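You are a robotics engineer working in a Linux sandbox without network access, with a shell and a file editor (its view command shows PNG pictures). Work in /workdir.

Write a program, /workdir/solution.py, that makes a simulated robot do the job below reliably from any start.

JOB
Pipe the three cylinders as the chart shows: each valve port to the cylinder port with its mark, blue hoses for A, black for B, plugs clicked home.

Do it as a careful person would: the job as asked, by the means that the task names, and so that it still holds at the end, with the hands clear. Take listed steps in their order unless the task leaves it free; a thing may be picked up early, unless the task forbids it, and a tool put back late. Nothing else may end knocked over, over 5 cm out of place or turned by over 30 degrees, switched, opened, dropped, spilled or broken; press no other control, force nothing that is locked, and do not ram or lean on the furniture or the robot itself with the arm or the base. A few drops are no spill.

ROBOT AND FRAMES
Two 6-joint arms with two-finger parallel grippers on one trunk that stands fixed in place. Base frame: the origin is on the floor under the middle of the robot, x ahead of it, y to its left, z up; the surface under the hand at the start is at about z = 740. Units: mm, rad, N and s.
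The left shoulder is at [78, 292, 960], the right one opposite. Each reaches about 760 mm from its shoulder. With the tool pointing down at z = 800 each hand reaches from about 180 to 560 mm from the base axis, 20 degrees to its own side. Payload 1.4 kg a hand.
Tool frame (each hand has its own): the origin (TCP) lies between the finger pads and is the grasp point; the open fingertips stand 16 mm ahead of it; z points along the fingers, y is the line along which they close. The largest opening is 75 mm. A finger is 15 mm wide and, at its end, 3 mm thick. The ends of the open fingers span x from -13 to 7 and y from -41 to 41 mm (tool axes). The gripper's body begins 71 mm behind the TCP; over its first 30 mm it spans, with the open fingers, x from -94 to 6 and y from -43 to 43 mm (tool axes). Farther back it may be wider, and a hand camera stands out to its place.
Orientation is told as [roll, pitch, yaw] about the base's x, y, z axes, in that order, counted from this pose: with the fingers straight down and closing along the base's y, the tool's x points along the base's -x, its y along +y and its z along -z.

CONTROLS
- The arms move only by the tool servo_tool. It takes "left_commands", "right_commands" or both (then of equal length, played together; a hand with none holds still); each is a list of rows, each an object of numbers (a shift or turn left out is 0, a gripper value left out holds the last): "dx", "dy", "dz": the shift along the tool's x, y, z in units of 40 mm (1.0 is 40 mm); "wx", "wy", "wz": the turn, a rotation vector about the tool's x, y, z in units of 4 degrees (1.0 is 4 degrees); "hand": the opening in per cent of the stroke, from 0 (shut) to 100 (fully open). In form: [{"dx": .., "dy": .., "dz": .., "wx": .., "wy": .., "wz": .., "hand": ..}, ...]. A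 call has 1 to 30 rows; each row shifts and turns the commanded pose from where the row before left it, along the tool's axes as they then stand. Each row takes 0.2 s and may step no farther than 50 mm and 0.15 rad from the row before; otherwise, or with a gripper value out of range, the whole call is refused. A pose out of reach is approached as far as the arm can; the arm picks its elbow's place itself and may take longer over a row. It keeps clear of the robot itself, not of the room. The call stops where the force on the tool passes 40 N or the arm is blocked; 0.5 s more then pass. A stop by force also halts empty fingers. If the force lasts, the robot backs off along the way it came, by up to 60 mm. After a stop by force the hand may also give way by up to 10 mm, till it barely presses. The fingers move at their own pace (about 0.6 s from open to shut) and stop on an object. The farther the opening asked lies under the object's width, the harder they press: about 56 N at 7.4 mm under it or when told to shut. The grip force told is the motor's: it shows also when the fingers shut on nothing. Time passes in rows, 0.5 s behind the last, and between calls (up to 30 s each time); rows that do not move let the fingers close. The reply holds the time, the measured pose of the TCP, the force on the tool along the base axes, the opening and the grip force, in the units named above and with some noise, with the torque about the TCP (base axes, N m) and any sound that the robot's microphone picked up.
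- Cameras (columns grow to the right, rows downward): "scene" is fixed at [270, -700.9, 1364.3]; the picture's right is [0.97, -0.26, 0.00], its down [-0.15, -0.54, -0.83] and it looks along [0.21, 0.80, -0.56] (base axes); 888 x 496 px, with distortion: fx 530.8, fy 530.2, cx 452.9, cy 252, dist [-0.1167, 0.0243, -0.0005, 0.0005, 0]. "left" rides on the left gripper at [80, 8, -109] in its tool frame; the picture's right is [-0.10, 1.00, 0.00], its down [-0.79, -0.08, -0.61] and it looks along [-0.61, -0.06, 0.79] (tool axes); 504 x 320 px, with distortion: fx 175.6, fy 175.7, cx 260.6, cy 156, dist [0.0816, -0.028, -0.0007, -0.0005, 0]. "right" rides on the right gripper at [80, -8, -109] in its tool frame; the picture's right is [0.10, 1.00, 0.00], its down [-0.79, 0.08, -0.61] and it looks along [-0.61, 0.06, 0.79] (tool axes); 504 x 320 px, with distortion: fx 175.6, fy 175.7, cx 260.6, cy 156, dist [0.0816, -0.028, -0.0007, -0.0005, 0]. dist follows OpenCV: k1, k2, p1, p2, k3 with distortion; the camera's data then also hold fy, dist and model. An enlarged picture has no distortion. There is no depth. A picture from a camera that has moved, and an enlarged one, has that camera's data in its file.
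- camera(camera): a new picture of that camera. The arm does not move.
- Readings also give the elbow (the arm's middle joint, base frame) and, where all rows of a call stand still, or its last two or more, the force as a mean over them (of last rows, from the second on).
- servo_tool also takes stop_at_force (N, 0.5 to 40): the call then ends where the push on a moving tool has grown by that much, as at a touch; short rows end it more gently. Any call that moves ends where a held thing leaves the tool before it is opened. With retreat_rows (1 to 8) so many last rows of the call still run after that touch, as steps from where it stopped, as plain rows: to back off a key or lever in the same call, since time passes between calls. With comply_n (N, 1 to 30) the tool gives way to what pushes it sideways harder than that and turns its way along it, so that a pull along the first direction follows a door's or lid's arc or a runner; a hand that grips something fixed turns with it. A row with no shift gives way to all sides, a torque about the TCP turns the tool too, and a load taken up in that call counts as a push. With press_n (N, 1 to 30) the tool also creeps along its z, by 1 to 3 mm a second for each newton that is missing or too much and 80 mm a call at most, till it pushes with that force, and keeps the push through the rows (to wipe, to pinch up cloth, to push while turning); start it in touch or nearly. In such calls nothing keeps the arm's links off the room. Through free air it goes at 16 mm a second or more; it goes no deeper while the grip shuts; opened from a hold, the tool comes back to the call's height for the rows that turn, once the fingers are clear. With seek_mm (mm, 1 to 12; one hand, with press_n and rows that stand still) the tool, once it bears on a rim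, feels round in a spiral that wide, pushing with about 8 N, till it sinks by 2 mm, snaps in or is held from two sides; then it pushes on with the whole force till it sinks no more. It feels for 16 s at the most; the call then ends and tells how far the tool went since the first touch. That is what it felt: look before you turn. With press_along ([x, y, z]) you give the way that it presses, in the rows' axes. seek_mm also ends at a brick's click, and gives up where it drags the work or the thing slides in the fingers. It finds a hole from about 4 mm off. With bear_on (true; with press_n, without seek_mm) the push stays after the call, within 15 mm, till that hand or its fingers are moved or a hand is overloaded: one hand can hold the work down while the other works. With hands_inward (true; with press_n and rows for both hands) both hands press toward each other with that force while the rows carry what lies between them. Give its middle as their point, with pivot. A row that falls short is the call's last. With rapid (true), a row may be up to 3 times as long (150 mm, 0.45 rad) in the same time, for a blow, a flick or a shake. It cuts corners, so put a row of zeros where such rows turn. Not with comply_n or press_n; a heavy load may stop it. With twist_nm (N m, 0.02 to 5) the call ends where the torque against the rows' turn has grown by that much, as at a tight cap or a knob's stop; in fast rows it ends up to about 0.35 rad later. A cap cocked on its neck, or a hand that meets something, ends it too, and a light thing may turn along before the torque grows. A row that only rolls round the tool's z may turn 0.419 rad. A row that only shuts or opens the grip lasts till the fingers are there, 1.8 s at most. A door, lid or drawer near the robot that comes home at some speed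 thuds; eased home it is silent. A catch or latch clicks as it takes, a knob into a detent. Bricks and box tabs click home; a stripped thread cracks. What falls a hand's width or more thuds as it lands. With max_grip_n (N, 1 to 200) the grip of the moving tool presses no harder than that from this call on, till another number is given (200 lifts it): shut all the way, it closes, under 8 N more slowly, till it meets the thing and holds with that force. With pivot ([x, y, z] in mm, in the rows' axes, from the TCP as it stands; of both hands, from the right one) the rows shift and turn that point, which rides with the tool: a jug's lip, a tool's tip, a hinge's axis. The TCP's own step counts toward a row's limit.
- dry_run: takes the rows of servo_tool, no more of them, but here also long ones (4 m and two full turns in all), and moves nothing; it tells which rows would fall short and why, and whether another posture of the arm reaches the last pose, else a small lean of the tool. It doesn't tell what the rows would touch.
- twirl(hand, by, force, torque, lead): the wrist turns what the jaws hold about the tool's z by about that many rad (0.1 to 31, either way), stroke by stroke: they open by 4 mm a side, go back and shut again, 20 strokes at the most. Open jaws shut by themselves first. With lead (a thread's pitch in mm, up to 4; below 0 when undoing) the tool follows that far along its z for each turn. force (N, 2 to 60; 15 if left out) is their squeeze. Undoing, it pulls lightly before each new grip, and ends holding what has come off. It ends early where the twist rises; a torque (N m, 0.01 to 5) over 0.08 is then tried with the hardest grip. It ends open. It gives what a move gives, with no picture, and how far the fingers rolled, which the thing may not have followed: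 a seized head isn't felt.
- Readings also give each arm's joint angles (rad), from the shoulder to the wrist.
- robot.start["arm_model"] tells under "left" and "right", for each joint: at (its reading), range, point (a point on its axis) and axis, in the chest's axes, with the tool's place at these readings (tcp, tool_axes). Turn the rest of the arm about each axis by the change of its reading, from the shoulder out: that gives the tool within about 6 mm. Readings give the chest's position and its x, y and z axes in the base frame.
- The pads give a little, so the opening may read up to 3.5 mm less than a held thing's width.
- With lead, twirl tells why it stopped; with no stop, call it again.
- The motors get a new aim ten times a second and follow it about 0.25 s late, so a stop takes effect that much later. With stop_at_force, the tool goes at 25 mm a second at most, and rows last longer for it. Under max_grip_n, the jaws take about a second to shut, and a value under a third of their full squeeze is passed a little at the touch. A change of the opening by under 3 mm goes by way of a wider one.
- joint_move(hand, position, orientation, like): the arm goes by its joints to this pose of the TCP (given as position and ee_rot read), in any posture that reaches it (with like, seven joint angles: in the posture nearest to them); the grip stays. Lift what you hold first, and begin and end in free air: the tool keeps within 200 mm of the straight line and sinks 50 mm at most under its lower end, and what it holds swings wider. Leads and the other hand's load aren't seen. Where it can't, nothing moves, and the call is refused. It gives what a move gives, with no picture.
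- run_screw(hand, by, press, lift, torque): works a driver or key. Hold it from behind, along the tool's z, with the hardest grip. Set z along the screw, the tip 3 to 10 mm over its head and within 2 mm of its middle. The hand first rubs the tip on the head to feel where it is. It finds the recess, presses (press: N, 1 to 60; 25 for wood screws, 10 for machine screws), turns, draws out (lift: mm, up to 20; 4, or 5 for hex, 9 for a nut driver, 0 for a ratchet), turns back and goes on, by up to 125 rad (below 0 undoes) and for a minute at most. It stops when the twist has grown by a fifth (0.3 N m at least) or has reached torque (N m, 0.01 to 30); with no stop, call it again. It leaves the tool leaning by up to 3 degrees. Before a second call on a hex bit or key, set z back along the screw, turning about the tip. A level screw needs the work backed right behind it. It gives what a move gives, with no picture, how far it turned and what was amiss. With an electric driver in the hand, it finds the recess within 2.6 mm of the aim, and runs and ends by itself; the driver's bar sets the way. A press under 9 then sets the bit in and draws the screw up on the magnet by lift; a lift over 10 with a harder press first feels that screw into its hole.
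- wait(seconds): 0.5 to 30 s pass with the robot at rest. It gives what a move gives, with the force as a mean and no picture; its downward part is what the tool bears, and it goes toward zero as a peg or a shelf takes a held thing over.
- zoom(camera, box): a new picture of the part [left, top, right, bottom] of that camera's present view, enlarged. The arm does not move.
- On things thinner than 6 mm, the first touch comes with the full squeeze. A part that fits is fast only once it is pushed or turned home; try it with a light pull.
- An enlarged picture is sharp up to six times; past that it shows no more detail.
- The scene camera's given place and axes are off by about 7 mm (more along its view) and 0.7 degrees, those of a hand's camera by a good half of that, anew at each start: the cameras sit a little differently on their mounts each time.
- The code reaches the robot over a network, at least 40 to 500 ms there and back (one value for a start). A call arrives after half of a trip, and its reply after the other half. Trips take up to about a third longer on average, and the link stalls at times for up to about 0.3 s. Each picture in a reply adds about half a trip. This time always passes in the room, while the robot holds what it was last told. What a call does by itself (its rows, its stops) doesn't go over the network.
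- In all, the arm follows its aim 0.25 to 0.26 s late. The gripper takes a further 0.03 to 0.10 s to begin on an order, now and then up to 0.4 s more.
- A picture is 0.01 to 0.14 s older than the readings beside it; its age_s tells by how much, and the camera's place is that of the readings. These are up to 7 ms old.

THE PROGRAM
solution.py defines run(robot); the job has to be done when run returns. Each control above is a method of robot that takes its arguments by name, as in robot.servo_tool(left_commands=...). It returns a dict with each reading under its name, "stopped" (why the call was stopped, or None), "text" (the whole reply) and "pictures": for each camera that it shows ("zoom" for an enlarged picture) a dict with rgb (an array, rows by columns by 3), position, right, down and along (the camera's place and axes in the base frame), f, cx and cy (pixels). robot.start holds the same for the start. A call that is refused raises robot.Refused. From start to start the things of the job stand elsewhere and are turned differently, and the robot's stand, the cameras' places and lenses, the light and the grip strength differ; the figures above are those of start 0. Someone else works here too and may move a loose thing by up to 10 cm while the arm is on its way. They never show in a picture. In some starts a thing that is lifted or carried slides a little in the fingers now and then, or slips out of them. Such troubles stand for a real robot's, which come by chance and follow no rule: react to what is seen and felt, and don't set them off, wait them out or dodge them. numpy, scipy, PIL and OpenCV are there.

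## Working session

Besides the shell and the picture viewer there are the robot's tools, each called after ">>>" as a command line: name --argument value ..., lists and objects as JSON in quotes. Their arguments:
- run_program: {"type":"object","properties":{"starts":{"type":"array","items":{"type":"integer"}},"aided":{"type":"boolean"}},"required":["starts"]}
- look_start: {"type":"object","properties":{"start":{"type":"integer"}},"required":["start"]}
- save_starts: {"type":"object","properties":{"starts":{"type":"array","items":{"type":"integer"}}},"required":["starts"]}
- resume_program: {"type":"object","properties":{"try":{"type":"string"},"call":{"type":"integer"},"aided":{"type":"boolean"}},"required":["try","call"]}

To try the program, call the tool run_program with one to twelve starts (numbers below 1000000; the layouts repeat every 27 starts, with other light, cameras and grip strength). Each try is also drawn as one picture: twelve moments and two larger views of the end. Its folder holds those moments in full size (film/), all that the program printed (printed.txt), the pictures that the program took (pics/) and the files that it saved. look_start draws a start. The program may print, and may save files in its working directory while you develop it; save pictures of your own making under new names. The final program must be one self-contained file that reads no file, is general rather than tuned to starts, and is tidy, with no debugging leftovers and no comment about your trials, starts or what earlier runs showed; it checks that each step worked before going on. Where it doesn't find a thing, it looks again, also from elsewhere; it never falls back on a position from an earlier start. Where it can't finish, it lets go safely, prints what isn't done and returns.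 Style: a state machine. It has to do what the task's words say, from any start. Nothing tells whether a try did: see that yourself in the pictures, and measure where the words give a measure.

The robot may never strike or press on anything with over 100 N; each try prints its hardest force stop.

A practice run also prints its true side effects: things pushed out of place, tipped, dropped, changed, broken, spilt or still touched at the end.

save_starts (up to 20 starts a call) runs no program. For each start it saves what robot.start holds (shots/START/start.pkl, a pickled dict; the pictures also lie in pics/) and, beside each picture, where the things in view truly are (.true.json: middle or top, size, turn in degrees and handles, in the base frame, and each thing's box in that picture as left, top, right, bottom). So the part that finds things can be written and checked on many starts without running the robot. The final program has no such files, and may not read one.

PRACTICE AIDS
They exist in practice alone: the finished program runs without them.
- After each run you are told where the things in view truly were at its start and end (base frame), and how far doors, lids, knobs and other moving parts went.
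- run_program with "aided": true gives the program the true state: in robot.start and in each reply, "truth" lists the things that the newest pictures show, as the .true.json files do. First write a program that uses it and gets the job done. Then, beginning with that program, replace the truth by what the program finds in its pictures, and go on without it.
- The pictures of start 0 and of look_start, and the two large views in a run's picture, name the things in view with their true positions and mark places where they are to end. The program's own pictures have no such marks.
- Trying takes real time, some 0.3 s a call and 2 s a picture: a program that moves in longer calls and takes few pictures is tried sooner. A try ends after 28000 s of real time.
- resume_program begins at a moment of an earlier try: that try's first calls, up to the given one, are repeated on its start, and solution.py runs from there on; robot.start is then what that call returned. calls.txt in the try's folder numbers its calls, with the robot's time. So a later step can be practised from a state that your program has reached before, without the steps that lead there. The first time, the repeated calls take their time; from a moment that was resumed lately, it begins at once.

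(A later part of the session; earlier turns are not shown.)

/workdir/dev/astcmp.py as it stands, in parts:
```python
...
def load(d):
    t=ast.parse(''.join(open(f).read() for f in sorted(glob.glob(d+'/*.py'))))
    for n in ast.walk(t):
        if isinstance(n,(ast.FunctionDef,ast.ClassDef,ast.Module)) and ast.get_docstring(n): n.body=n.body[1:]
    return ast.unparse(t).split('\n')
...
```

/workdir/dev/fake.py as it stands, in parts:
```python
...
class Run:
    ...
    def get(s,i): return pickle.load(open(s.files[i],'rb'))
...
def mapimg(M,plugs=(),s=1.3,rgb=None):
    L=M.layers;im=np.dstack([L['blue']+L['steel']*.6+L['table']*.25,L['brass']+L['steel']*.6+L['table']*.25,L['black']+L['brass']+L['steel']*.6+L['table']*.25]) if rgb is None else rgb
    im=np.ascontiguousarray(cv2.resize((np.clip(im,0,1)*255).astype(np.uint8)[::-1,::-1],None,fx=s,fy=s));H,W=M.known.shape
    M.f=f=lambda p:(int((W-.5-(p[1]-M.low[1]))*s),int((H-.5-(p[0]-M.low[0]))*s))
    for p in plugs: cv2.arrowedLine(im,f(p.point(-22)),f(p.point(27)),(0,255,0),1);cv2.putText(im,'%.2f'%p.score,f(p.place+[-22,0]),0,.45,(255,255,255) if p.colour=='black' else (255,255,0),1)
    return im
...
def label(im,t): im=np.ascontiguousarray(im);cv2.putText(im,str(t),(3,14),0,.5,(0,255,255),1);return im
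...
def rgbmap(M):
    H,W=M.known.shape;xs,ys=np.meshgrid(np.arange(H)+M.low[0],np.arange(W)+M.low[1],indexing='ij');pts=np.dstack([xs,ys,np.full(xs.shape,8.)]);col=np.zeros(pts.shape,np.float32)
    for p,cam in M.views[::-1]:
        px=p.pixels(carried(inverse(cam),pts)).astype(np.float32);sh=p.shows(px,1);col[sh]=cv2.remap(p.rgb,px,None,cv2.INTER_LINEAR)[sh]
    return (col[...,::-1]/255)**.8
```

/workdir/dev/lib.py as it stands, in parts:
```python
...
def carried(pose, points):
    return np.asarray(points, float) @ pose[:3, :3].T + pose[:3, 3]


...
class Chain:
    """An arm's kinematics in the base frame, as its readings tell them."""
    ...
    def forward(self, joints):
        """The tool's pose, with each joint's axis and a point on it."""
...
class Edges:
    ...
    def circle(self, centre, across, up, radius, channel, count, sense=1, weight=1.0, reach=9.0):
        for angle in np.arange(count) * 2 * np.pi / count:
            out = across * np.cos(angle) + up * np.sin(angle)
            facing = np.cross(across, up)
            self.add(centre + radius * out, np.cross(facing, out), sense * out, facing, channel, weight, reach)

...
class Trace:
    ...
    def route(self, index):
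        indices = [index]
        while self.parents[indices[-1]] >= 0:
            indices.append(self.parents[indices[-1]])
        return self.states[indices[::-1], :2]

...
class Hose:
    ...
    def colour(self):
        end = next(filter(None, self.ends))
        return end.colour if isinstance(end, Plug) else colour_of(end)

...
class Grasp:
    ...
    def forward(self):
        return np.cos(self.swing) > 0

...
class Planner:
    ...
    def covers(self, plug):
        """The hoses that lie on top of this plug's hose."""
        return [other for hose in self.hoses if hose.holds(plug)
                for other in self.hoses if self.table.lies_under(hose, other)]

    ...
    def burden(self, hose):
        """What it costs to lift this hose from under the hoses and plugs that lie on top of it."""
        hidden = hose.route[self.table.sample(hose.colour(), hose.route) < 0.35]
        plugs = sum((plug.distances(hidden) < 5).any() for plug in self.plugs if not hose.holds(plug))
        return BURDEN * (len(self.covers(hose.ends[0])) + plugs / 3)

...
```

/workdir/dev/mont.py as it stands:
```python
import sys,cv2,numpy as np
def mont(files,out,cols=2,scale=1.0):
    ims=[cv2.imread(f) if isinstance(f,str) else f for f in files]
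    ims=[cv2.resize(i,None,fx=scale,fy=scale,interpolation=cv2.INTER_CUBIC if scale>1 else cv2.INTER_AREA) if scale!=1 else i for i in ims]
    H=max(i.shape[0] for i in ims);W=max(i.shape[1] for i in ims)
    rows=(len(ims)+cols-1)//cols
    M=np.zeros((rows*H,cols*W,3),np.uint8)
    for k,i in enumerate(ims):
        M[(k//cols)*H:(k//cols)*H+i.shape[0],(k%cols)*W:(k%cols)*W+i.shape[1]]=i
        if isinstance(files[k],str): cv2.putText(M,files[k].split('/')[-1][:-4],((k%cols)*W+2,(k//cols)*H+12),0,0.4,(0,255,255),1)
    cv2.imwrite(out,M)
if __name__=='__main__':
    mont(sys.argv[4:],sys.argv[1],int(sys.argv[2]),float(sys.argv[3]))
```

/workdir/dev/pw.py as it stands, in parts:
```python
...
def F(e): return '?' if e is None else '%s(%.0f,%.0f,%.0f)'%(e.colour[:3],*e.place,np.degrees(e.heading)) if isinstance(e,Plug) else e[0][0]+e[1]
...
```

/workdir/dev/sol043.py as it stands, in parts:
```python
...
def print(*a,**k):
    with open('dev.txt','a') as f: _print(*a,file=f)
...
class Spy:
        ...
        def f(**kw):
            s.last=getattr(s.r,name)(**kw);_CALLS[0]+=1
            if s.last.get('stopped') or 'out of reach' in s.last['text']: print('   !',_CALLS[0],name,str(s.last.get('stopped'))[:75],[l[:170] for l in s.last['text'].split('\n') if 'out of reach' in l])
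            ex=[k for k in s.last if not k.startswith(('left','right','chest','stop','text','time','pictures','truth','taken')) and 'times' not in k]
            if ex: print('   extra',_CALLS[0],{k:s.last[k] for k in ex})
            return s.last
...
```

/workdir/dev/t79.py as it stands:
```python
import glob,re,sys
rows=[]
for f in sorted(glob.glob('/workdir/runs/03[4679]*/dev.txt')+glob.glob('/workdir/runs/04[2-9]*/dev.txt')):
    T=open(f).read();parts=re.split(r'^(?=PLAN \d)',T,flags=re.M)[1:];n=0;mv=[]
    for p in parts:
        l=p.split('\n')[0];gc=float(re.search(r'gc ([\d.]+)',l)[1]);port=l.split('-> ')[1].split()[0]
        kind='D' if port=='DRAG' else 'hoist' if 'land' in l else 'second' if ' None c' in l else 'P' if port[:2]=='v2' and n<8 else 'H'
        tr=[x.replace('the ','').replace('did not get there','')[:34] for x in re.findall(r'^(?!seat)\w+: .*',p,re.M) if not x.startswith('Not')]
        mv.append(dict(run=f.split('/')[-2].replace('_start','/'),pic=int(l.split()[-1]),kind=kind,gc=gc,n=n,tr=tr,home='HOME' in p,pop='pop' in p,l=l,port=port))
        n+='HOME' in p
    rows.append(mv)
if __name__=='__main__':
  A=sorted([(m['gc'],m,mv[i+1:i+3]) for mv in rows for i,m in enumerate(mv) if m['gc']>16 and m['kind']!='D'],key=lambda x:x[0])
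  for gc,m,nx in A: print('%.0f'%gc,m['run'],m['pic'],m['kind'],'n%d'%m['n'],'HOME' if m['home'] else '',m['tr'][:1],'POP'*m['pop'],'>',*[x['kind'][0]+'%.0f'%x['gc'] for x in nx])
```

View /workdir/runs/043_start82/film.png

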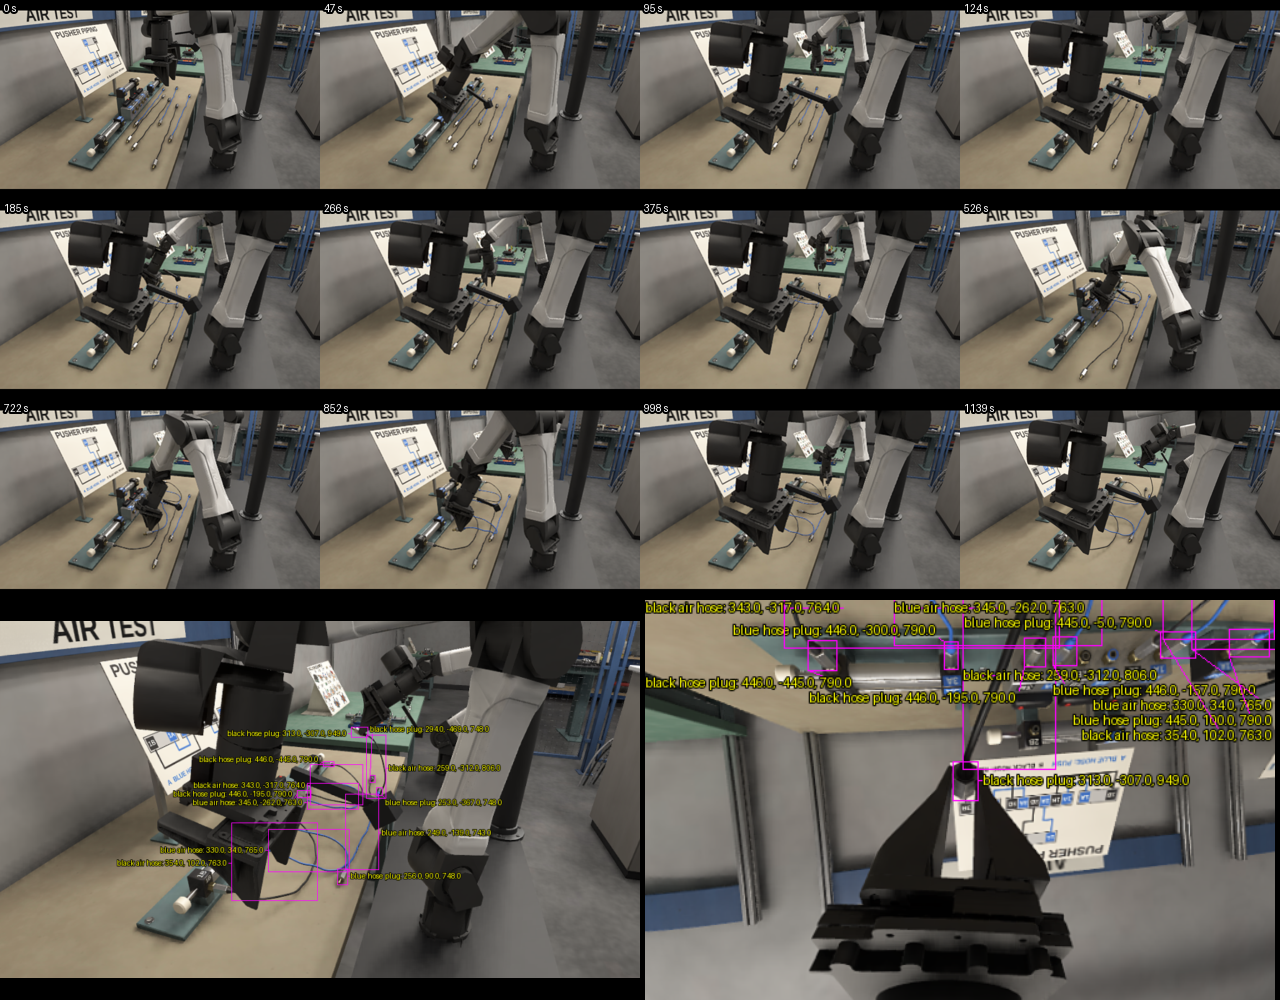

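```bash
cd /workdir/dev; cat fake.py | head -70; cat > t84.py <<'EOF'
from fake import *
import pickle
np.set_printoptions(precision=2,suppress=True,linewidth=200)
d=sys.argv[1];R=Run(d);M=pickle.load(open('/workdir/runs/%s/moves.pkl'%d,'rb'))
a,b=map(int,sys.argv[2:4]);st=R.get(0)['start']
for m in M:
    if a<=m['call']<=b:
        ch=Chain(st['arm_model'][m['side']],np.array(st['chest position']))
        P=ch.forward(m['q']);print(m['call'],m['by'],m['ok'],len(m['aims']),'q',m['q'],'err',np.degrees(m['aims'][-1]-m['q']).round(0),'tcp',P[0][:3,3].round(0),'z',P[0][:3,2],'cam',carried(P[0],[80,0,-109]).round(0))
print(ch.low,ch.high)
EOF
python3 t84.py 043_start82 512 529; python3 t84.py 043_start82 588 603
```

```text
import sys,pickle;sys.path.insert(0,'/workdir/dev')
from lib import *
np.set_printoptions(precision=2,suppress=True,linewidth=170)
class Fake:
    class Refused(Exception): pass
    def __init__(s,start): s.start=start;s.next=None
    def camera(s,camera): return s.next or s.start
    def zoom(s,camera,box): return s.next
def start(n): return pickle.load(open(f'/workdir/shots/{n}/start.pkl','rb'))
def draw(pic,edges,seen,s=2,flip=True):
    im=cv2.resize(pic.rgb[:,:,::-1].astype(np.uint8),None,fx=s,fy=s,interpolation=cv2.INTER_CUBIC)
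    rows,px,n,sc=edges.in_view(pic,seen)
    for (a,b),k in zip(px,rows[:,12]): cv2.circle(im,(int((a+.5)*s),int((b+.5)*s)),1,[(0,0,255),(0,255,0),(255,255,0),(255,0,255)][int(k)],-1)
    return cv2.rotate(im,cv2.ROTATE_180) if flip else im
import glob,os
class Run:
    def __init__(s,name):
        s.dir=sorted(glob.glob(f'/workdir/runs/{name}'))[0];s.files=sorted(glob.glob(s.dir+'/rec/*.pkl'))
        s.rb=Fake(s.get(0)['start']);s.arms={h:Arm(s.rb,h) for h in('left','right')}
    def get(s,i): return pickle.load(open(s.files[i],'rb'))
    def kind(s,k): return [i for i,f in enumerate(s.files) if f.endswith('_'+k+'.pkl')]
    def pic(s,i,values=True):
        r=s.get(i);a=s.arms[r['side']];d=dict(r['data']);d['rgb']=cv2.imdecode(d['rgb'],1)
        a.opening,a.angles=r['opening'],r['angles']
        if values and len(r['values'])==22: a.calibration.values,a.calibration.covariance=r['values'],r['cov']
        a.correction=r.get('corr',np.eye(4))
        s.rb.next=dict(pictures={a.side:d,'zoom':d});p=Picture(a,r['box']);p.arm=a;p.no=i;p.truth=r['truth'];p.by=r['by'];a.joints=p.joints;return p
from mont import mont
def mapimg(M,plugs=(),s=1.3,rgb=None):
    L=M.layers;im=np.dstack([L['blue']+L['steel']*.6+L['table']*.25,L['brass']+L['steel']*.6+L['table']*.25,L['black']+L['brass']+L['steel']*.6+L['table']*.25]) if rgb is None else rgb
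    im=np.ascontiguousarray(cv2.resize((np.clip(im,0,1)*255).astype(np.uint8)[::-1,::-1],None,fx=s,fy=s));H,W=M.known.shape
    M.f=f=lambda p:(int((W-.5-(p[1]-M.low[1]))*s),int((H-.5-(p[0]-M.low[0]))*s))
    for p in plugs: cv2.arrowedLine(im,f(p.point(-22)),f(p.point(27)),(0,255,0),1);cv2.putText(im,'%.2f'%p.score,f(p.place+[-22,0]),0,.45,(255,255,255) if p.colour=='black' else (255,255,0),1)
    return im
def up(p): return cv2.rotate(p.rgb[:,:,::-1].astype(np.uint8),cv2.ROTATE_180)
def label(im,t): im=np.ascontiguousarray(im);cv2.putText(im,str(t),(3,14),0,.5,(0,255,255),1);return im
def survey_at(R,first):
    ids=[i for i in R.kind('pic') if i>=first][:7];ps=[R.pic(i) for i in ids];a=ps[0].arm
    l=R.get([i for i in R.kind('loc') if i>first][0]);a.calibration.values,a.correction=l['values'],l['corr']
    views=[(p,a.camera(p.joints)) for p in ps[::-1]];M=TableMap(views,(-330,-560),(20,560));M.views=views;M.plugged=R.get(first)['plugged'];M.truth=ps[0].truth;return M
def surveys(R): return [i for i in R.kind('pic') if (r:=R.get(i))['by']=='survey' and r['box'] is None]
def rgbmap(M):
    H,W=M.known.shape;xs,ys=np.meshgrid(np.arange(H)+M.low[0],np.arange(W)+M.low[1],indexing='ij');pts=np.dstack([xs,ys,np.full(xs.shape,8.)]);col=np.zeros(pts.shape,np.float32)
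    for p,cam in M.views[::-1]:
        px=p.pixels(carried(inverse(cam),pts)).astype(np.float32);sh=p.shows(px,1);col[sh]=cv2.remap(p.rgb,px,None,cv2.INTER_LINEAR)[sh]
    return (col[...,::-1]/255)**.8
512 move True 5 q [0.6  0.63 2.04 0.87 1.99 1.95] err [ 0.  1.  1. -2. -1.  0.] tcp [ 294. -177.  754.] z [-0.06 -0.54 -0.84] cam [275. -54. 806.]
513 push True 4 q [0.6  0.63 2.04 0.86 2.   1.95] err [ 0.  1.  1. -3. -1. -0.] tcp [ 294. -177.  753.] z [-0.05 -0.54 -0.84] cam [275. -54. 805.]
514 move True 5 q [0.58 0.54 1.89 1.08 2.   1.92] err [-0. -1. -1.  2.  1. -1.] tcp [ 320. -167.  809.] z [-0.04 -0.53 -0.85] cam [298. -45. 863.]
515 move True 5 q [0.58 0.52 1.79 1.2  2.01 1.91] err [-1. -1. -1.  1.  1. -1.] tcp [ 328. -165.  838.] z [-0.04 -0.53 -0.85] cam [307. -43. 891.]
516 move True 5 q [0.47 0.33 1.97 1.19 2.14 1.95] err [-0. -2.  1. -1.  2.  1.] tcp [ 321. -229.  866.] z [-0.   -0.61 -0.79] cam [ 306. -101.  904.]
517 move True 5 q [0.28 0.09 2.13 1.16 2.35 1.93] err [-1. -2.  1. -1.  2. -1.] tcp [ 312. -317.  904.] z [ 0.03 -0.72 -0.69] cam [ 308. -183.  922.]
518 move True 4 q [ 0.08 -0.1   2.22  1.06  2.51  1.8 ] err [-1. -1.  1. -2.  2. -2.] tcp [ 302. -388.  937.] z [ 0.04 -0.8  -0.59] cam [ 309. -253.  939.]
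519 move True 4 q [-0.07 -0.34  2.32  0.82  2.69  1.47] err [-1. -1.  1. -3.  2. -4.] tcp [ 289. -446.  989.] z [ 0.08 -0.91 -0.41] cam [ 298. -313.  964.]
520 move True 4 q [-0.21 -0.72  2.59  0.05  2.73  0.59] err [-0. -1.  1. -5. -1. -5.] tcp [ 265. -488. 1055.] z [ 0.18 -0.97 -0.14] cam [ 265. -368.  993.]
521 move True 4 q [-0.49 -0.85  2.74 -0.57  2.34  0.05] err [-1. -1.  1. -4. -3. -2.] tcp [ 247. -529. 1120.] z [ 0.29 -0.94  0.18] cam [ 237. -434. 1024.]
522 move False 4 q [-0.88 -0.71  2.76 -0.97  1.76  0.  ] err [-0.  1. -1. -3. -2.  1.] tcp [ 241. -568. 1177.] z [ 0.41 -0.78  0.47] cam [ 221. -512. 1055.]
523 move False 4 q [-0.97 -0.63  2.74 -1.1   1.63  0.03] err [-0.  1. -1. -2. -2.  1.] tcp [ 242. -578. 1191.] z [ 0.43 -0.73  0.53] cam [ 220. -533. 1065.]
524 move False 31 q [-0.97 -0.69  2.56 -0.89  1.62  0.03] err [-0. -1. -2.  1. -1. -0.] tcp [ 240. -574. 1248.] z [ 0.43 -0.71  0.56] cam [ 221. -532. 1121.]
525 move True 28 q [-0.98 -0.66  2.35 -0.69  1.61  0.02] err [ 0.  0. -1.  0.  0. -0.] tcp [ 243. -580. 1293.] z [ 0.44 -0.72  0.54] cam [ 221. -537. 1167.]
527 move True 41 q [-0.98 -0.63  2.7  -1.09  1.6   0.03] err [ 0.  0.  1. -1.  1. -0.] tcp [ 242. -578. 1205.] z [ 0.44 -0.71  0.55] cam [ 221. -536. 1078.]
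528 move False 47 q [-0.33 -0.72  2.23  0.94  0.4  -1.03] err [ 52.  21.  20. -54.  33.  29.] tcp [ 275. -227. 1087.] z [ 0.53  0.79 -0.3 ] cam [ 217. -342. 1045.]
529 ease True 1 q [-0.32 -0.72  2.23  0.94  0.41 -1.02] err [-0. -0. -0.  0. -1. -1.] tcp [ 275. -227. 1086.] z [ 0.53  0.79 -0.31] cam [ 217. -341. 1045.]
[-2.58 -1.54  0.03 -1.54  0.03 -2.06] [3.02 2.06 3.05 1.54 3.11 2.06]
588 push True 4 q [-0.61  0.19  2.68 -0.24  2.02  0.87] err [ 0.  1.  1.  1. -1. -0.] tcp [ 270. -497.  778.] z [ 0.11 -0.61 -0.79] cam [ 263. -367.  815.]
589 move True 5 q [-0.61 -0.08  2.59  0.1   2.02  0.88] err [-0. -1. -1.  2. -0. -0.] tcp [ 274. -500.  843.] z [ 0.13 -0.62 -0.77] cam [ 267. -370.  878.]
590 move True 5 q [-0.61 -0.17  2.51  0.29  2.02  0.88] err [ 0. -1. -1.  1. -0. -0.] tcp [ 269. -497.  871.] z [ 0.11 -0.61 -0.79] cam [ 262. -367.  908.]
591 move True 5 q [-0.65 -0.25  2.46  0.23  2.14  0.75] err [-0. -1. -1. -2.  1. -1.] tcp [ 268. -541.  921.] z [ 0.1  -0.76 -0.64] cam [ 264. -406.  931.]
592 move True 4 q [-0.71 -0.28  2.43  0.05  2.24  0.56] err [-0. -1. -1. -2.  1. -1.] tcp [ 265. -586.  972.] z [ 0.08 -0.88 -0.46] cam [ 263. -452.  952.]
593 move True 4 q [-0.71 -0.54  2.57 -0.25  2.21  0.31] err [-0. -1.  1. -3. -1. -2.] tcp [ 256. -583. 1047.] z [ 0.21 -0.96 -0.17] cam [ 245. -463.  988.]
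594 move True 4 q [-0.78 -0.69  2.67 -0.59  2.02  0.09] err [-1. -1.  2. -4. -2. -1.] tcp [ 247. -580. 1120.] z [ 0.32 -0.93  0.17] cam [ 229. -487. 1024.]
595 move False 4 q [-0.92 -0.65  2.71 -1.    1.71  0.01] err [-1. -0.  1. -2. -2. -0.] tcp [ 244. -581. 1184.] z [ 0.41 -0.78  0.48] cam [ 223. -527. 1062.]
596 move False 4 q [-0.97 -0.63  2.71 -1.09  1.62  0.03] err [-0.  1. -0. -3. -1.  1.] tcp [ 241. -579. 1201.] z [ 0.43 -0.72  0.55] cam [ 221. -536. 1074.]
597 move False 27 q [-0.97 -0.69  2.55 -0.89  1.62  0.03] err [ 0. -0. -2.  0. -1. -0.] tcp [ 239. -575. 1250.] z [ 0.42 -0.71  0.56] cam [ 220. -533. 1123.]
598 move True 27 q [-0.97 -0.65  2.34 -0.7   1.63  0.03] err [-0.  0. -1.  0. -1. -0.] tcp [ 243. -580. 1296.] z [ 0.43 -0.72  0.55] cam [ 223. -537. 1170.]
599 move False 42 q [-0.97 -0.65  2.6  -0.97  1.63  0.02] err [-0.  1.  6. -8. -1.  0.] tcp [ 243. -580. 1232.] z [ 0.43 -0.72  0.55] cam [ 223. -537. 1105.]
600 move False 47 q [-0.32 -0.75  2.23  0.85  0.42 -0.92] err [ 51.  23.  19. -50.  32.  23.] tcp [ 279. -226. 1096.] z [ 0.56  0.78 -0.28] cam [ 218. -339. 1051.]
601 ease True 1 q [-0.31 -0.75  2.23  0.85  0.43 -0.92] err [-0.  0. -0.  0. -0. -0.] tcp [ 280. -227. 1095.] z [ 0.56  0.77 -0.29] cam [ 219. -339. 1051.]
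603 move False 24 q [-0.37 -1.04  2.65  0.48  1.15 -0.1 ] err [ -1.  55.  -1. -25.  50.  53.] tcp [ 284. -317.  994.] z [ 0.89  0.1  -0.45] cam [ 150. -322.  973.]
[-2.58 -1.54  0.03 -1.54  0.03 -2.06] [3.02 2.06 3.05 1.54 3.11 2.06]
```

```bash
cd /workdir/dev; python3 t84.py 043_start78 158 168 | cut -c1-150; grep -v "^   loc\|^   fit\|^   steer\|^   push\|^   tip\|^align\|^enter\|^   gap\|^   out\|^pick call" ../runs/043_start78/dev.txt | sed -n 14,75p | cut -c1-300; cat rv.py
```

```text
158 move True 5 q [0.32 0.47 2.22 0.49 2.09 1.85] err [ 0.  2.  1. -2.  0.  0.] tcp [ 360. -248.  760.] z [ 0.12 -0.48 -0.87] cam [ 345. -125.  816.]
159 push True 4 q [0.32 0.48 2.22 0.48 2.09 1.85] err [ 0.  2.  1. -1. -1. -0.] tcp [ 362. -248.  759.] z [ 0.13 -0.48 -0.87] cam [ 346. -125.  814.]
160 move True 5 q [0.32 0.29 2.13 0.75 2.1  1.85] err [-0. -1. -1.  1. -1.  0.] tcp [ 367. -246.  831.] z [ 0.14 -0.48 -0.87] cam [ 350. -123.  886.]
161 move True 4 q [0.32 0.25 2.1  0.84 2.1  1.85] err [ 0. -2. -1.  0. -0. -0.] tcp [ 362. -248.  848.] z [ 0.12 -0.49 -0.86] cam [ 347. -125.  902.]
162 move True 4 q [0.21 0.19 2.11 0.86 2.18 1.77] err [-0. -1.  1.  1.  2. -1.] tcp [ 363. -297.  867.] z [ 0.11 -0.56 -0.82] cam [ 353. -169.  911.]
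163 move True 4 q [0.09 0.14 2.11 0.78 2.2  1.64] err [-3. -2. -1.  4.  9. -2.] tcp [ 380. -335.  884.] z [ 0.15 -0.58 -0.8 ] cam [ 369. -207.  925.]
164 ease True 1 q [0.08 0.12 2.11 0.8  2.24 1.63] err [ 0.  1. -0. -1. -2.  0.] tcp [ 376. -342.  891.] z [ 0.14 -0.61 -0.78] cam [ 365. -212.  926.]
165 move True 5 q [-0.11  0.22  2.2   0.61  2.16  1.58] err [-1.  1.  1. -2. -2. -1.] tcp [ 362. -388.  838.] z [ 0.03 -0.56 -0.83] cam [ 371. -262.  
166 move True 5 q [-0.21  0.29  2.23  0.51  2.1   1.54] err [-1.  1.  0. -1. -1. -1.] tcp [ 357. -410.  810.] z [-0.01 -0.51 -0.86] cam [ 375. -287.  
167 move True 7 q [-0.22  0.43  2.29  0.31  2.09  1.54] err [-0.  1.  0. -1. -0.  0.] tcp [ 354. -411.  763.] z [-0.01 -0.51 -0.86] cam [ 373. -288.  
168 ease True 1 q [-0.22  0.43  2.28  0.32  2.09  1.54] err [-0. -0.  0. -0. -0. -0.] tcp [ 355. -411.  764.] z [-0.01 -0.51 -0.86] cam [ 373. -288.  
[-2.58 -1.54  0.03 -1.54  0.03 -2.06] [3.02 2.06 3.05 1.54 3.11 2.06]
hoist: the right arm did not get there: held back
recover call 164 pic 126
   count 8 unseen 0 2
PLAN 2s right bla(-118,-357,-94|0.75) sw 0 ln 0 t 30 gc 1.3 -> v3B None c 48 land bla(-105,-460,-90|0.00) pic 173
   links blu(-200,173,91|0.97)-blu(-189,-287,-89|0.90):110 blu(-156,141,97|0.91)-blu(-124,-313,-88|0.77):110 bla(-140,269,88|0.88)-bla(-172,-184,-95|0.67):52 bla(-118,-357,-94|0.75)-?:0 bla(-25,360,89|0.74)-?:0
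   extra 240 {'heard': 'snap'}
HOME v3B tries 0 n 3
   count 8 unseen 0 1
PLAN 0s right bla(-97,-449,-84|0.75) sw 0 ln 0 t 30 gc 0.0 -> c3B None c 0  pic 208
   links blu(-202,172,91|0.97)-blu(-188,-285,-88|0.92):110 blu(-155,140,97|0.91)-blu(-124,-316,-88|0.86):110 bla(-97,-449,-84|0.75)-v3B:66 bla(-26,364,90|0.75)-bla(-30,-88,-79|0.65):51 bla(-141,269,88|0.89)-?:0
   extra 284 {'heard': 'snap'}
HOME c3B tries 0 n 4
   count 7 unseen 0 1
PLAN 3s left bla(-142,269,88|0.88) sw -12 ln -0 t 30 gc 1.3 -> v2B bla(-185,300,70|0.00) c 23  pic 245
   links blu(-203,173,91|0.97)-blu(-190,-284,-89|0.91):110 blu(-157,141,96|0.92)-blu(-125,-315,-88|0.87):110 bla(-142,269,88|0.88)-bla(-173,-184,-95|0.75):54 bla(-28,364,90|0.72)-?:0
   count 6 unseen 0 2
PLAN 2s left blu(-160,139,85|0.94) sw -12 ln -0 t 6 gc 3.0 -> v2A blu(-135,360,70|0.00) c 13  pic 262
   links blu(-160,139,85|0.94)-blu(-127,-316,-88|0.84):110 blu(-190,-287,-90|0.90)-blu(-200,173,88|0.73):110 bla(-190,305,73|0.87)-?:0 bla(-25,361,90|0.74)-?:0
   count 7 unseen 0 1
PLAN 2s left bla(-26,362,89|0.69) sw 0 ln -22 t 30 gc 6.9 -> v1B None c 21 land bla(-105,422,90|0.00) pic 291
   links blu(-146,-85,-85|0.92)-blu(-136,365,70|0.87):94 blu(-190,-285,-90|0.90)-blu(-200,174,91|0.84):94 bla(-188,318,86|0.89)-bla(-168,-135,-95|0.76):44 bla(-26,362,89|0.69)-?:0
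   extra 394 {'heard': 'snap'}
HOME v1B tries 0 n 5
   count 7 unseen 0 0
PLAN 0s left bla(-113,376,78|0.80) sw 0 ln 0 t 30 gc 8.0 -> c1B None c 8  pic 316
   links blu(-145,-88,-84|0.92)-blu(-136,365,72|0.75):108 blu(-188,-288,-90|0.90)-blu(-200,172,91|0.83):108 bla(-188,316,86|0.90)-bla(-169,-136,-95|0.76):94 bla(-113,376,78|0.80)-v1B:94
   extra 432 {'heard': 'snap'}
HOME c1B tries 0 n 6
   count 6 unseen 0 0
PLAN 2s right blu(-190,-286,-90|0.91) sw 0 ln 0 t 30 gc 0.0 -> v1A blu(-110,0,0|0.00) c 34  pic 341
   links blu(-147,-83,-84|0.92)-blu(-137,367,70|0.85):108 blu(-190,-286,-90|0.91)-blu(-201,173,91|0.85):108 bla(-189,317,86|0.90)-bla(-171,-136,-95|0.78):40
   count 6 unseen 0 0
PLAN 1s left blu(-137,368,71|0.88) sw 0 ln 0 t 30 gc 0.0 -> v1A None c 54 land blu(-125,425,90|0.00) pic 354
   links blu(-208,223,46|0.95)-blu(-108,-1,15|0.95):46 blu(-137,368,71|0.88)-blu(-144,-84,-83|0.88):46 bla(-190,318,89|0.89)-bla(-168,-136,-98|0.76):40
   extra 492 {'heard': 'thud, thud'}
   extra 511 {'heard': 'snap'}
HOME v1A tries 0 n 7
   count 2 unseen 1 2
PLAN 0s left blu(-127,412,83|0.84) sw 0 ln 0 t 30 gc 0.0 -> c1A None c 0  pic 419
   links blu(-127,412,83|0.84)-v1A:18 blu(-203,447,135|0.65)-?:0
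   extra 563 {'heard': 'snap'}
HOME c1A tries 0 n 8
   count 1 unseen 1 2
PLAN 1s left blu(-202,447,134|0.66) sw -12 ln -0 t 30 gc 4.5 -> v2A None c 9 land blu(-170,384,90|0.00) pic 484
   links blu(-202,447,134|0.66)-?:0
   extra 634 {'heard': 'snap'}
HOME v2A tries 0 n 9
   count 1 unseen 0 2
PLAN 0s left blu(-182,382,85|0.89) sw 0 ln 0 t 30 gc 0.0 -> c2A None c 0  pic 509
   links blu(-182,382,85|0.89)-v2A:40
   extra 680 {'heard': 'snap'}
HOME c2A tries 0 n 10
   count 0 unseen 0 2
PLAN none 1 pic 534
   links
   count 0 unseen 0 2
PLAN none 2 pic 551
   links
   count 0 unseen 0 2
PLAN none 3 pic 572
   links
   count 0 unseen 0 2
from fake import *
import re
# rv.py run:from:count  maps at each PLAN with the logged move
ims=[]
for arg in sys.argv[1:]:
    n,k,c=arg.split(':');R=Run(n);S=surveys(R);L=[l for l in open(R.dir+'/dev.txt') if re.match(r'PLAN \d',l) and int(l.split()[-1])>=int(k)][:int(c)]
    for l in L:
        no=int(l.split()[-1]);first=[s for s in S if s<=no][-1];prev=[s for s in S if s<first]
        pl=[i for i in R.kind('plan') if i<no];t=open(R.dir+'/dev.txt').read();before=t[:t.index(l)].split('\n');none=[b for b in before if b.startswith('PLAN')][-1:]
        if none and none[0].startswith('PLAN none'): first=[s for s in S if s<=no][-1-int(none[0].split()[2])]
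        M=survey_at(R,first);im=mapimg(M,[],1.0,rgbmap(M));pts=[np.array(m,float) for m in re.findall(r'\((-?\d+),(-?\d+),',l)]
        for ends,route,m in R.get(pl[-1])['hoses']:
            if any(e is not None and isinstance(e[1],str) for e in ends):
                for q in route[::2]: cv2.circle(im,M.f(q),1,(0,255,255),-1)
        cv2.circle(im,M.f(pts[0]),12,(0,0,255),1)
        if len(pts)>1: cv2.arrowedLine(im,M.f(pts[0]),M.f(pts[1]),(0,0,255),1,tipLength=.05)
        im=label(im[:305,20:-20],n+' '+re.sub(r'\|[\d.]+','',l[9:-1]));ims.append(cv2.resize(im,None,fx=.72,fy=.72,interpolation=cv2.INTER_AREA))
mont(ims,'/workdir/v/a.png',2)
```

```bash
cd /workdir/dev; python3 rv.py 043_start78:100:12
```

```text
(no output)
```

View /workdir/v/a.png

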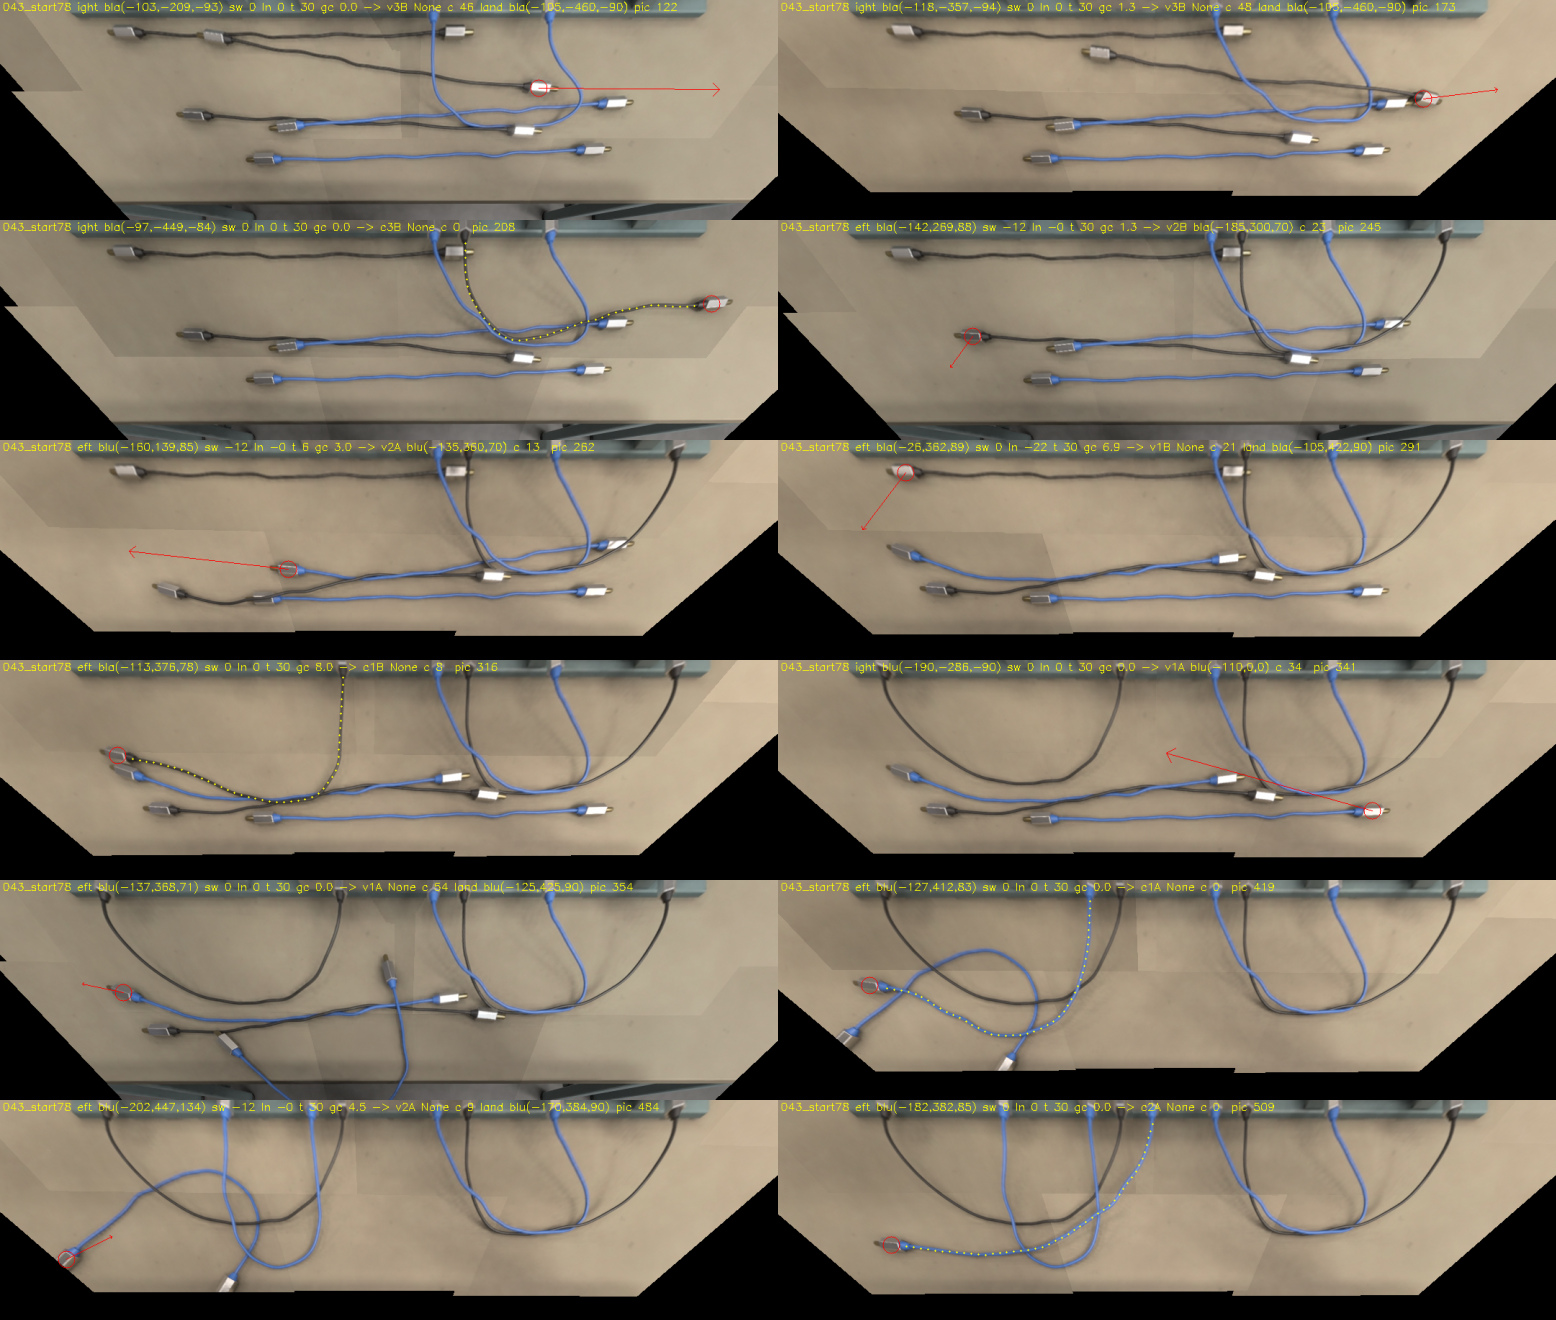

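```bash
cd /workdir/dev; cat t82.py; cat pw.py
```

```text
from pw import *
from t79 import rows
from multiprocessing import Pool
def job(m):
    try: M,P,H,PL=load('%s:%d'%(m['run'].replace('/','_start'),m['pic']))
    except Exception as e: return repr(e)
    t=time.time();r=PL.choose(True)
    return '%s:%d %s n%d -> %s %s %s %.0fs'%(m['run'],m['pic'],m['kind'],m['n'],r and F(r.grasp.plug),r and r.port and F(r.port),G(r),time.time()-t)+('' if m['kind']!='hoist' else ' takers '+str([''.join(a.side[0] for a in PL.takers(p)) for p in UPPER_VALVES])+str([[PL.handiness(p,k) for k in range(3)] for p in UPPER_VALVES]).replace(', ',''))
if __name__=='__main__':
    ms=[m for mv in rows for m in mv if eval(sys.argv[1])]
    with Pool(2) as P:
        for l in P.imap(job,ms): print(l)
from fake import *
import time,lib
# pw.py run:picno ... all wishes of the planner at a logged plan
def F(e): return '?' if e is None else '%s(%.0f,%.0f,%.0f)'%(e.colour[:3],*e.place,np.degrees(e.heading)) if isinstance(e,Plug) else e[0][0]+e[1]
def load(arg):
    n,k=arg.split(':');R=Run(n);pi=[i for i in R.kind('plan') if i<int(k)][-1];first=[s for s in surveys(R) if s<=pi][-1]
    for i in R.kind('pic'):
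        if i<first and (r:=R.get(i))['box'] is None: R.arms[r['side']].calibration.values=r['values']
    M=survey_at(R,first);E=lambda e:Plug(*e) if e is not None and len(e)>2 else e
    H=[Hose(tuple(map(E,e)),r,m) for e,r,m in R.get(pi)['hoses']];P=[e for h in H for e in h.ends if isinstance(e,Plug)]
    return M,P,H,Planner(list(R.arms.values()),M.plugged,M,P,H,find_loops(M,M.plugged),[])
def G(m): return '-' if m is None else '%s sw%.0f t%.0f gc%.0f %s c%.0f'%(m.grasp.arm.side[0],np.degrees(m.grasp.swing),np.degrees(m.grasp.tilt),m.grasp.cost,F(m.spot or m.landing) if (m.spot or m.landing) else '',m.cost)
if __name__=='__main__':
  ims=[]
  for arg in sys.argv[1:]:
    v=arg.endswith('v');arg=arg.rstrip('v');M,P,H,PL=load(arg);print(arg)
    if v:
      for h in H+[h.reversed() for h in H]:
        if h.is_loose() and h.ends[0] is not None:
            for port in open_ports(M.plugged):
                if colour_of(port)==h.ends[0].colour and other_port(port) not in M.plugged and PL.takers(port):
                    print('  ',F(h.ends[0]),F(port),'out %.0f land %.0f'%(PL.outlook(h,port),PL.landings(h.ends[0],port)[0][0]),'| D',G(PL.direct(h.ends[0],port)),'| H',G(PL.handover(h.ends[0],port)))
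    t=time.time();m=PL.choose(True);print('  ->',m and F(m.grasp.plug),m and m.port and F(m.port),G(m),'%.0fs'%(time.time()-t))
    im=mapimg(M,P,1.0,rgbmap(M))
    if m:
        pts=[m.grasp.plug.place]+([m.landing.place] if m.landing is not None else [])+[m.spot.place if m.spot else PORTS[m.port][:2]]
        for a,b in zip(pts,pts[1:]): cv2.arrowedLine(im,M.f(a),M.f(b),(0,0,255),1,tipLength=.05)
    ims.append(cv2.resize(label(im[:305,20:-20],arg),None,fx=.72,fy=.72,interpolation=cv2.INTER_AREA))
  mont(ims,'/workdir/v/a.png',2)
```

```bash
cd /workdir/dev; python3 pw.py 043_start78:122v 043_start78:245v 043_start78:341v 043_start78:354v; cat > t85.py <<'EOF'
from pw import *
ims=[]
for arg in sys.argv[1:]:
    M,P,H,PL=load(arg);print(arg)
    for h in H: print('  ',*map(F,h.ends),'under',[F(o.ends[0]) for o in PL.covers(h.ends[0])] if isinstance(h.ends[0],Plug) else '','burden',PL.burden(h) if isinstance(h.ends[0],Plug) else '')
    im=mapimg(M,[],2.0,rgbmap(M))
    for h in H:
        for q in h.route[::2]: cv2.circle(im,M.f(q),1,(0,255,255) if h.colour()=='black' else (0,0,255),-1)
    ims.append(label(im[160:640,300:1850],arg))
mont(ims,'/workdir/v/a.png',1)
EOF
python3 t85.py 043_start78:341 043_start78:354
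```

```text
043_start78:122
   blu(-202,172,91) v1A out 57 land 0 | D - | H r sw0 t30 gc2 blu(-185,300,70) c12
   blu(-202,172,91) c1A out 91 land 14 | D r sw0 t30 gc2 blu(-90,-130,-90) c10 | H r sw0 t30 gc2 blu(-185,240,70) c20
   blu(-156,140,96) v1A out 56 land 0 | D - | H r sw0 t30 gc33 blu(-185,300,70) c43
   blu(-156,140,96) c1A out 84 land 8 | D r sw0 t30 gc33 blu(-125,-130,-90) c41 | H r sw0 t30 gc33 blu(-185,240,100) c51
   bla(-103,-209,-93) v1B out 78 land 1 | D - | H r sw0 t30 gc0 bla(-110,60,-35) c18
   bla(-103,-209,-93) v3B out 46 land 0 | D r sw0 t30 gc0 bla(-105,-460,-90) c0 | H r sw0 t30 gc0 bla(-110,-360,-100) c12
   bla(-103,-209,-93) c1B out 99 land 2 | D - | H r sw180 t30 gc0 bla(-110,60,-100) c12
   bla(-103,-209,-93) c3B out 69 land 3 | D r sw0 t30 gc0 bla(-105,21,90) c8 | H r sw0 t30 gc0 bla(-110,-360,0) c16
   bla(-26,363,90) v1B out 76 land 1 | D l sw0 t30 gc7 bla(-105,422,90) c7 | H l sw0 t30 gc7 bla(-110,360,70) c17
   bla(-26,363,90) v3B out 58 land 0 | D - | H l sw0 t30 gc7 bla(-110,180,0) c23
   bla(-26,363,90) c1B out 100 land 4 | D l sw0 t30 gc7 bla(-105,-21,-90) c15 | H l sw0 t30 gc7 bla(-110,360,0) c21
   bla(-26,363,90) c3B out 84 land 6 | D - | H l sw0 t30 gc7 bla(-185,300,70) c21
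   bla(-141,268,88) v1B out 98 land 1 | D l sw-12 t30 gc1 bla(-105,422,90) c1 | H l sw-12 t30 gc1 bla(-185,300,70) c11
   bla(-141,268,88) v3B out 88 land 0 | D r sw0 t30 gc4 bla(-105,-460,-90) c12 | H l sw-12 t30 gc1 bla(-110,180,0) c18
   bla(-141,268,88) c1B out 118 land 1 | D l sw-12 t30 gc1 bla(-125,14,-90) c9 | H l sw-12 t30 gc1 bla(-110,330,0) c15
   bla(-141,268,88) c3B out 113 land 5 | D r sw0 t30 gc4 bla(-105,21,90) c4 | H l sw-12 t30 gc1 bla(-185,300,70) c16
   blu(-188,-285,-88) v1A out 57 land 0 | D - | H r sw168 t30 gc1 blu(-185,240,-70) c19
   blu(-188,-285,-88) c1A out 91 land 14 | D r sw0 t30 gc0 blu(-90,-130,-90) c0 | H r sw0 t30 gc0 blu(-185,-360,-70) c10
   blu(-123,-316,-88) v1A out 56 land 0 | D - | H r sw0 t30 gc0 blu(-110,90,0) c16
   blu(-123,-316,-88) c1A out 83 land 8 | D r sw0 t30 gc0 blu(-125,-130,-90) c0 | H r sw0 t30 gc0 blu(-160,-360,-70) c10
   bla(-30,242,89) v1B out 78 land 1 | D l sw-12 t30 gc49 bla(-105,422,90) c49 | H l sw-12 t30 gc49 bla(-110,330,70) c65
   bla(-30,242,89) v3B out 46 land 0 | D r sw-12 t30 gc52 bla(-105,-460,-90) c60 | H l sw-12 t30 gc49 bla(-110,180,0) c71
   bla(-30,242,89) c1B out 99 land 2 | D l sw-12 t30 gc49 bla(-105,-21,-90) c57 | H l sw-12 t30 gc49 bla(-110,330,0) c69
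   bla(-30,242,89) c3B out 68 land 3 | D r sw-12 t30 gc52 bla(-105,21,90) c52 | H r sw-12 t30 gc52 bla(-110,180,70) c71
   bla(-27,-94,-90) v1B out 77 land 1 | D l sw0 t30 gc12 bla(-105,422,90) c20 | H l sw0 t30 gc12 bla(-110,60,0) c33
   bla(-27,-94,-90) v3B out 58 land 0 | D r sw12 t30 gc10 bla(-105,-460,-90) c10 | H r sw12 t30 gc10 bla(-110,-360,-70) c22
   bla(-27,-94,-90) c1B out 99 land 4 | D l sw0 t30 gc12 bla(-105,-21,-90) c12 | H l sw0 t30 gc12 bla(-110,60,-70) c29
   bla(-27,-94,-90) c3B out 83 land 5 | D r sw12 t30 gc10 bla(-105,21,90) c18 | H r sw12 t30 gc10 bla(-110,-360,0) c26
  -> bla(-103,-209,-93) v3B r sw0 t30 gc0 bla(-105,-460,-90) c46 0s
043_start78:245
   blu(-203,173,91) v1A out 49 land 0 | D - | H r sw0 t30 gc2 blu(-185,300,70) c12
   blu(-203,173,91) c1A out 81 land 12 | D r sw0 t30 gc2 blu(-90,-130,-90) c10 | H r sw0 t30 gc2 blu(-185,240,70) c20
   blu(-157,141,96) v1A out 48 land 0 | D - | H r sw0 t30 gc36 blu(-185,300,70) c47
   blu(-157,141,96) c1A out 74 land 7 | D r sw0 t30 gc36 blu(-125,-130,-90) c44 | H r sw0 t30 gc36 blu(-185,240,100) c54
   bla(-142,269,88) v1B out 97 land 1 | D l sw-12 t30 gc1 bla(-105,422,90) c1 | H l sw-12 t30 gc1 bla(-185,300,70) c11
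   bla(-142,269,88) c1B out 117 land 1 | D l sw-12 t30 gc1 bla(-105,-21,-90) c9 | H l sw-12 t30 gc1 bla(-110,330,0) c15
   bla(-28,364,90) v1B out 46 land 0 | D l sw0 t30 gc7 bla(-105,422,90) c7 | H l sw0 t30 gc7 bla(-110,360,70) c17
   bla(-28,364,90) c1B out 67 land 1 | D l sw0 t30 gc7 bla(-105,-21,-90) c15 | H l sw0 t30 gc7 bla(-110,360,0) c21
   blu(-190,-284,-89) v1A out 49 land 0 | D - | H r sw168 t30 gc1 blu(-185,240,-70) c19
   blu(-190,-284,-89) c1A out 81 land 12 | D r sw0 t30 gc0 blu(-90,-130,-90) c0 | H r sw0 t30 gc0 blu(-185,-360,-70) c10
   blu(-125,-315,-88) v1A out 48 land 0 | D - | H r sw0 t30 gc44 blu(-110,90,0) c61
   blu(-125,-315,-88) c1A out 74 land 7 | D r sw0 t30 gc44 blu(-125,-130,-90) c44 | H r sw0 t30 gc44 blu(-185,-360,-70) c56
   bla(-173,-184,-95) v1B out 97 land 1 | D l sw0 t30 gc47 bla(-105,422,90) c55 | H r sw180 t30 gc40 bla(-185,240,-100) c59
   bla(-173,-184,-95) c1B out 117 land 1 | D l sw0 t30 gc47 bla(-105,-21,-90) c47 | H l sw0 t30 gc47 bla(-185,330,-100) c59
  -> bla(-142,269,88) v2B l sw-12 t30 gc1 bla(-185,300,70) c23 1s
043_start78:341
   blu(-147,-83,-84) v1A out 76 land 2 | D l sw0 t30 gc7 blu(-130,460,90) c15 | H l sw0 t30 gc7 blu(-110,30,0) c21
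   blu(-147,-83,-84) c1A out 104 land 10 | D l sw0 t30 gc7 blu(-125,-130,-90) c7 | H l sw0 t30 gc7 blu(-110,0,-70) c17
   blu(-190,-286,-90) v1A out 16 land 3 | D - | H r sw0 t30 gc0 blu(-110,0,0) c18
   blu(-190,-286,-90) c1A out 46 land 13 | D r sw0 t30 gc0 blu(-90,-130,-90) c0 | H r sw0 t30 gc0 blu(-185,-360,-70) c10
   blu(-137,367,70) v1A out 75 land 1 | D l sw0 t30 gc0 blu(-125,425,90) c0 | H l sw0 t30 gc0 blu(-110,210,70) c12
   blu(-137,367,70) c1A out 106 land 11 | D l sw0 t30 gc0 blu(-125,-130,-90) c8 | H l sw0 t30 gc0 blu(-110,210,0) c16
   blu(-201,173,91) v1A out 16 land 3 | D - | H l sw-24 t6 gc10 blu(-185,360,70) c26
   blu(-201,173,91) c1A out 47 land 13 | D r sw0 t30 gc8 blu(-90,-130,-90) c16 | H r sw0 t30 gc8 blu(-185,-360,-70) c18
  -> blu(-190,-286,-90) v1A r sw0 t30 gc0 blu(-110,0,0) c34 0s
043_start78:354
   blu(-208,223,46) v1A out 56 land 4 | D l sw12 t30 gc22 blu(-130,460,90) c24 | H l sw12 t6 gc17 blu(-185,30,-70) c35
   blu(-208,223,46) c1A out 85 land 13 | D l sw12 t30 gc22 blu(-90,-130,-90) c29 | H r sw24 t30 gc24 blu(-185,-300,-70) c34
   blu(-137,368,71) v1A out 54 land 1 | D l sw0 t30 gc0 blu(-125,425,90) c0 | H l sw0 t30 gc0 blu(-110,210,70) c12
   blu(-137,368,71) c1A out 85 land 12 | D l sw0 t30 gc0 blu(-125,-130,-90) c8 | H l sw0 t30 gc0 blu(-110,210,0) c16
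   blu(-108,-1,15) v1A out 56 land 4 | D l sw0 t30 gc1 blu(-130,460,90) c4 | H r sw0 t30 gc0 blu(-110,60,35) c12
   blu(-108,-1,15) c1A out 85 land 13 | D r sw0 t30 gc0 blu(-90,-130,-90) c5 | H l sw0 t30 gc1 blu(-110,60,0) c15
   blu(-144,-84,-83) v1A out 55 land 2 | D l sw0 t30 gc6 blu(-130,460,90) c14 | H r sw0 t6 gc6 blu(-110,-60,0) c22
   blu(-144,-84,-83) c1A out 83 land 10 | D l sw0 t30 gc6 blu(-125,-130,-90) c7 | H r sw0 t6 gc6 blu(-110,-60,-70) c16
  -> blu(-137,368,71) v1A l sw0 t30 gc0 blu(-125,425,90) c54 0s
043_start78:341
   blu(-147,-83,-84) blu(-137,367,70) under ['bla(-189,317,86)'] burden 40.0
   blu(-190,-286,-90) blu(-201,173,91) under [] burden 0.0
   bla(-189,317,86) bla(-171,-136,-95) under ['blu(-147,-83,-84)'] burden 40.0
043_start78:354
   blu(-208,223,46) blu(-108,-1,15) under ['bla(-190,318,89)'] burden 40.0
   blu(-137,368,71) blu(-144,-84,-83) under ['bla(-190,318,89)'] burden 40.0
   bla(-190,318,89) bla(-168,-136,-98) under ['blu(-208,223,46)', 'blu(-137,368,71)'] burden 93.33333333333334
```

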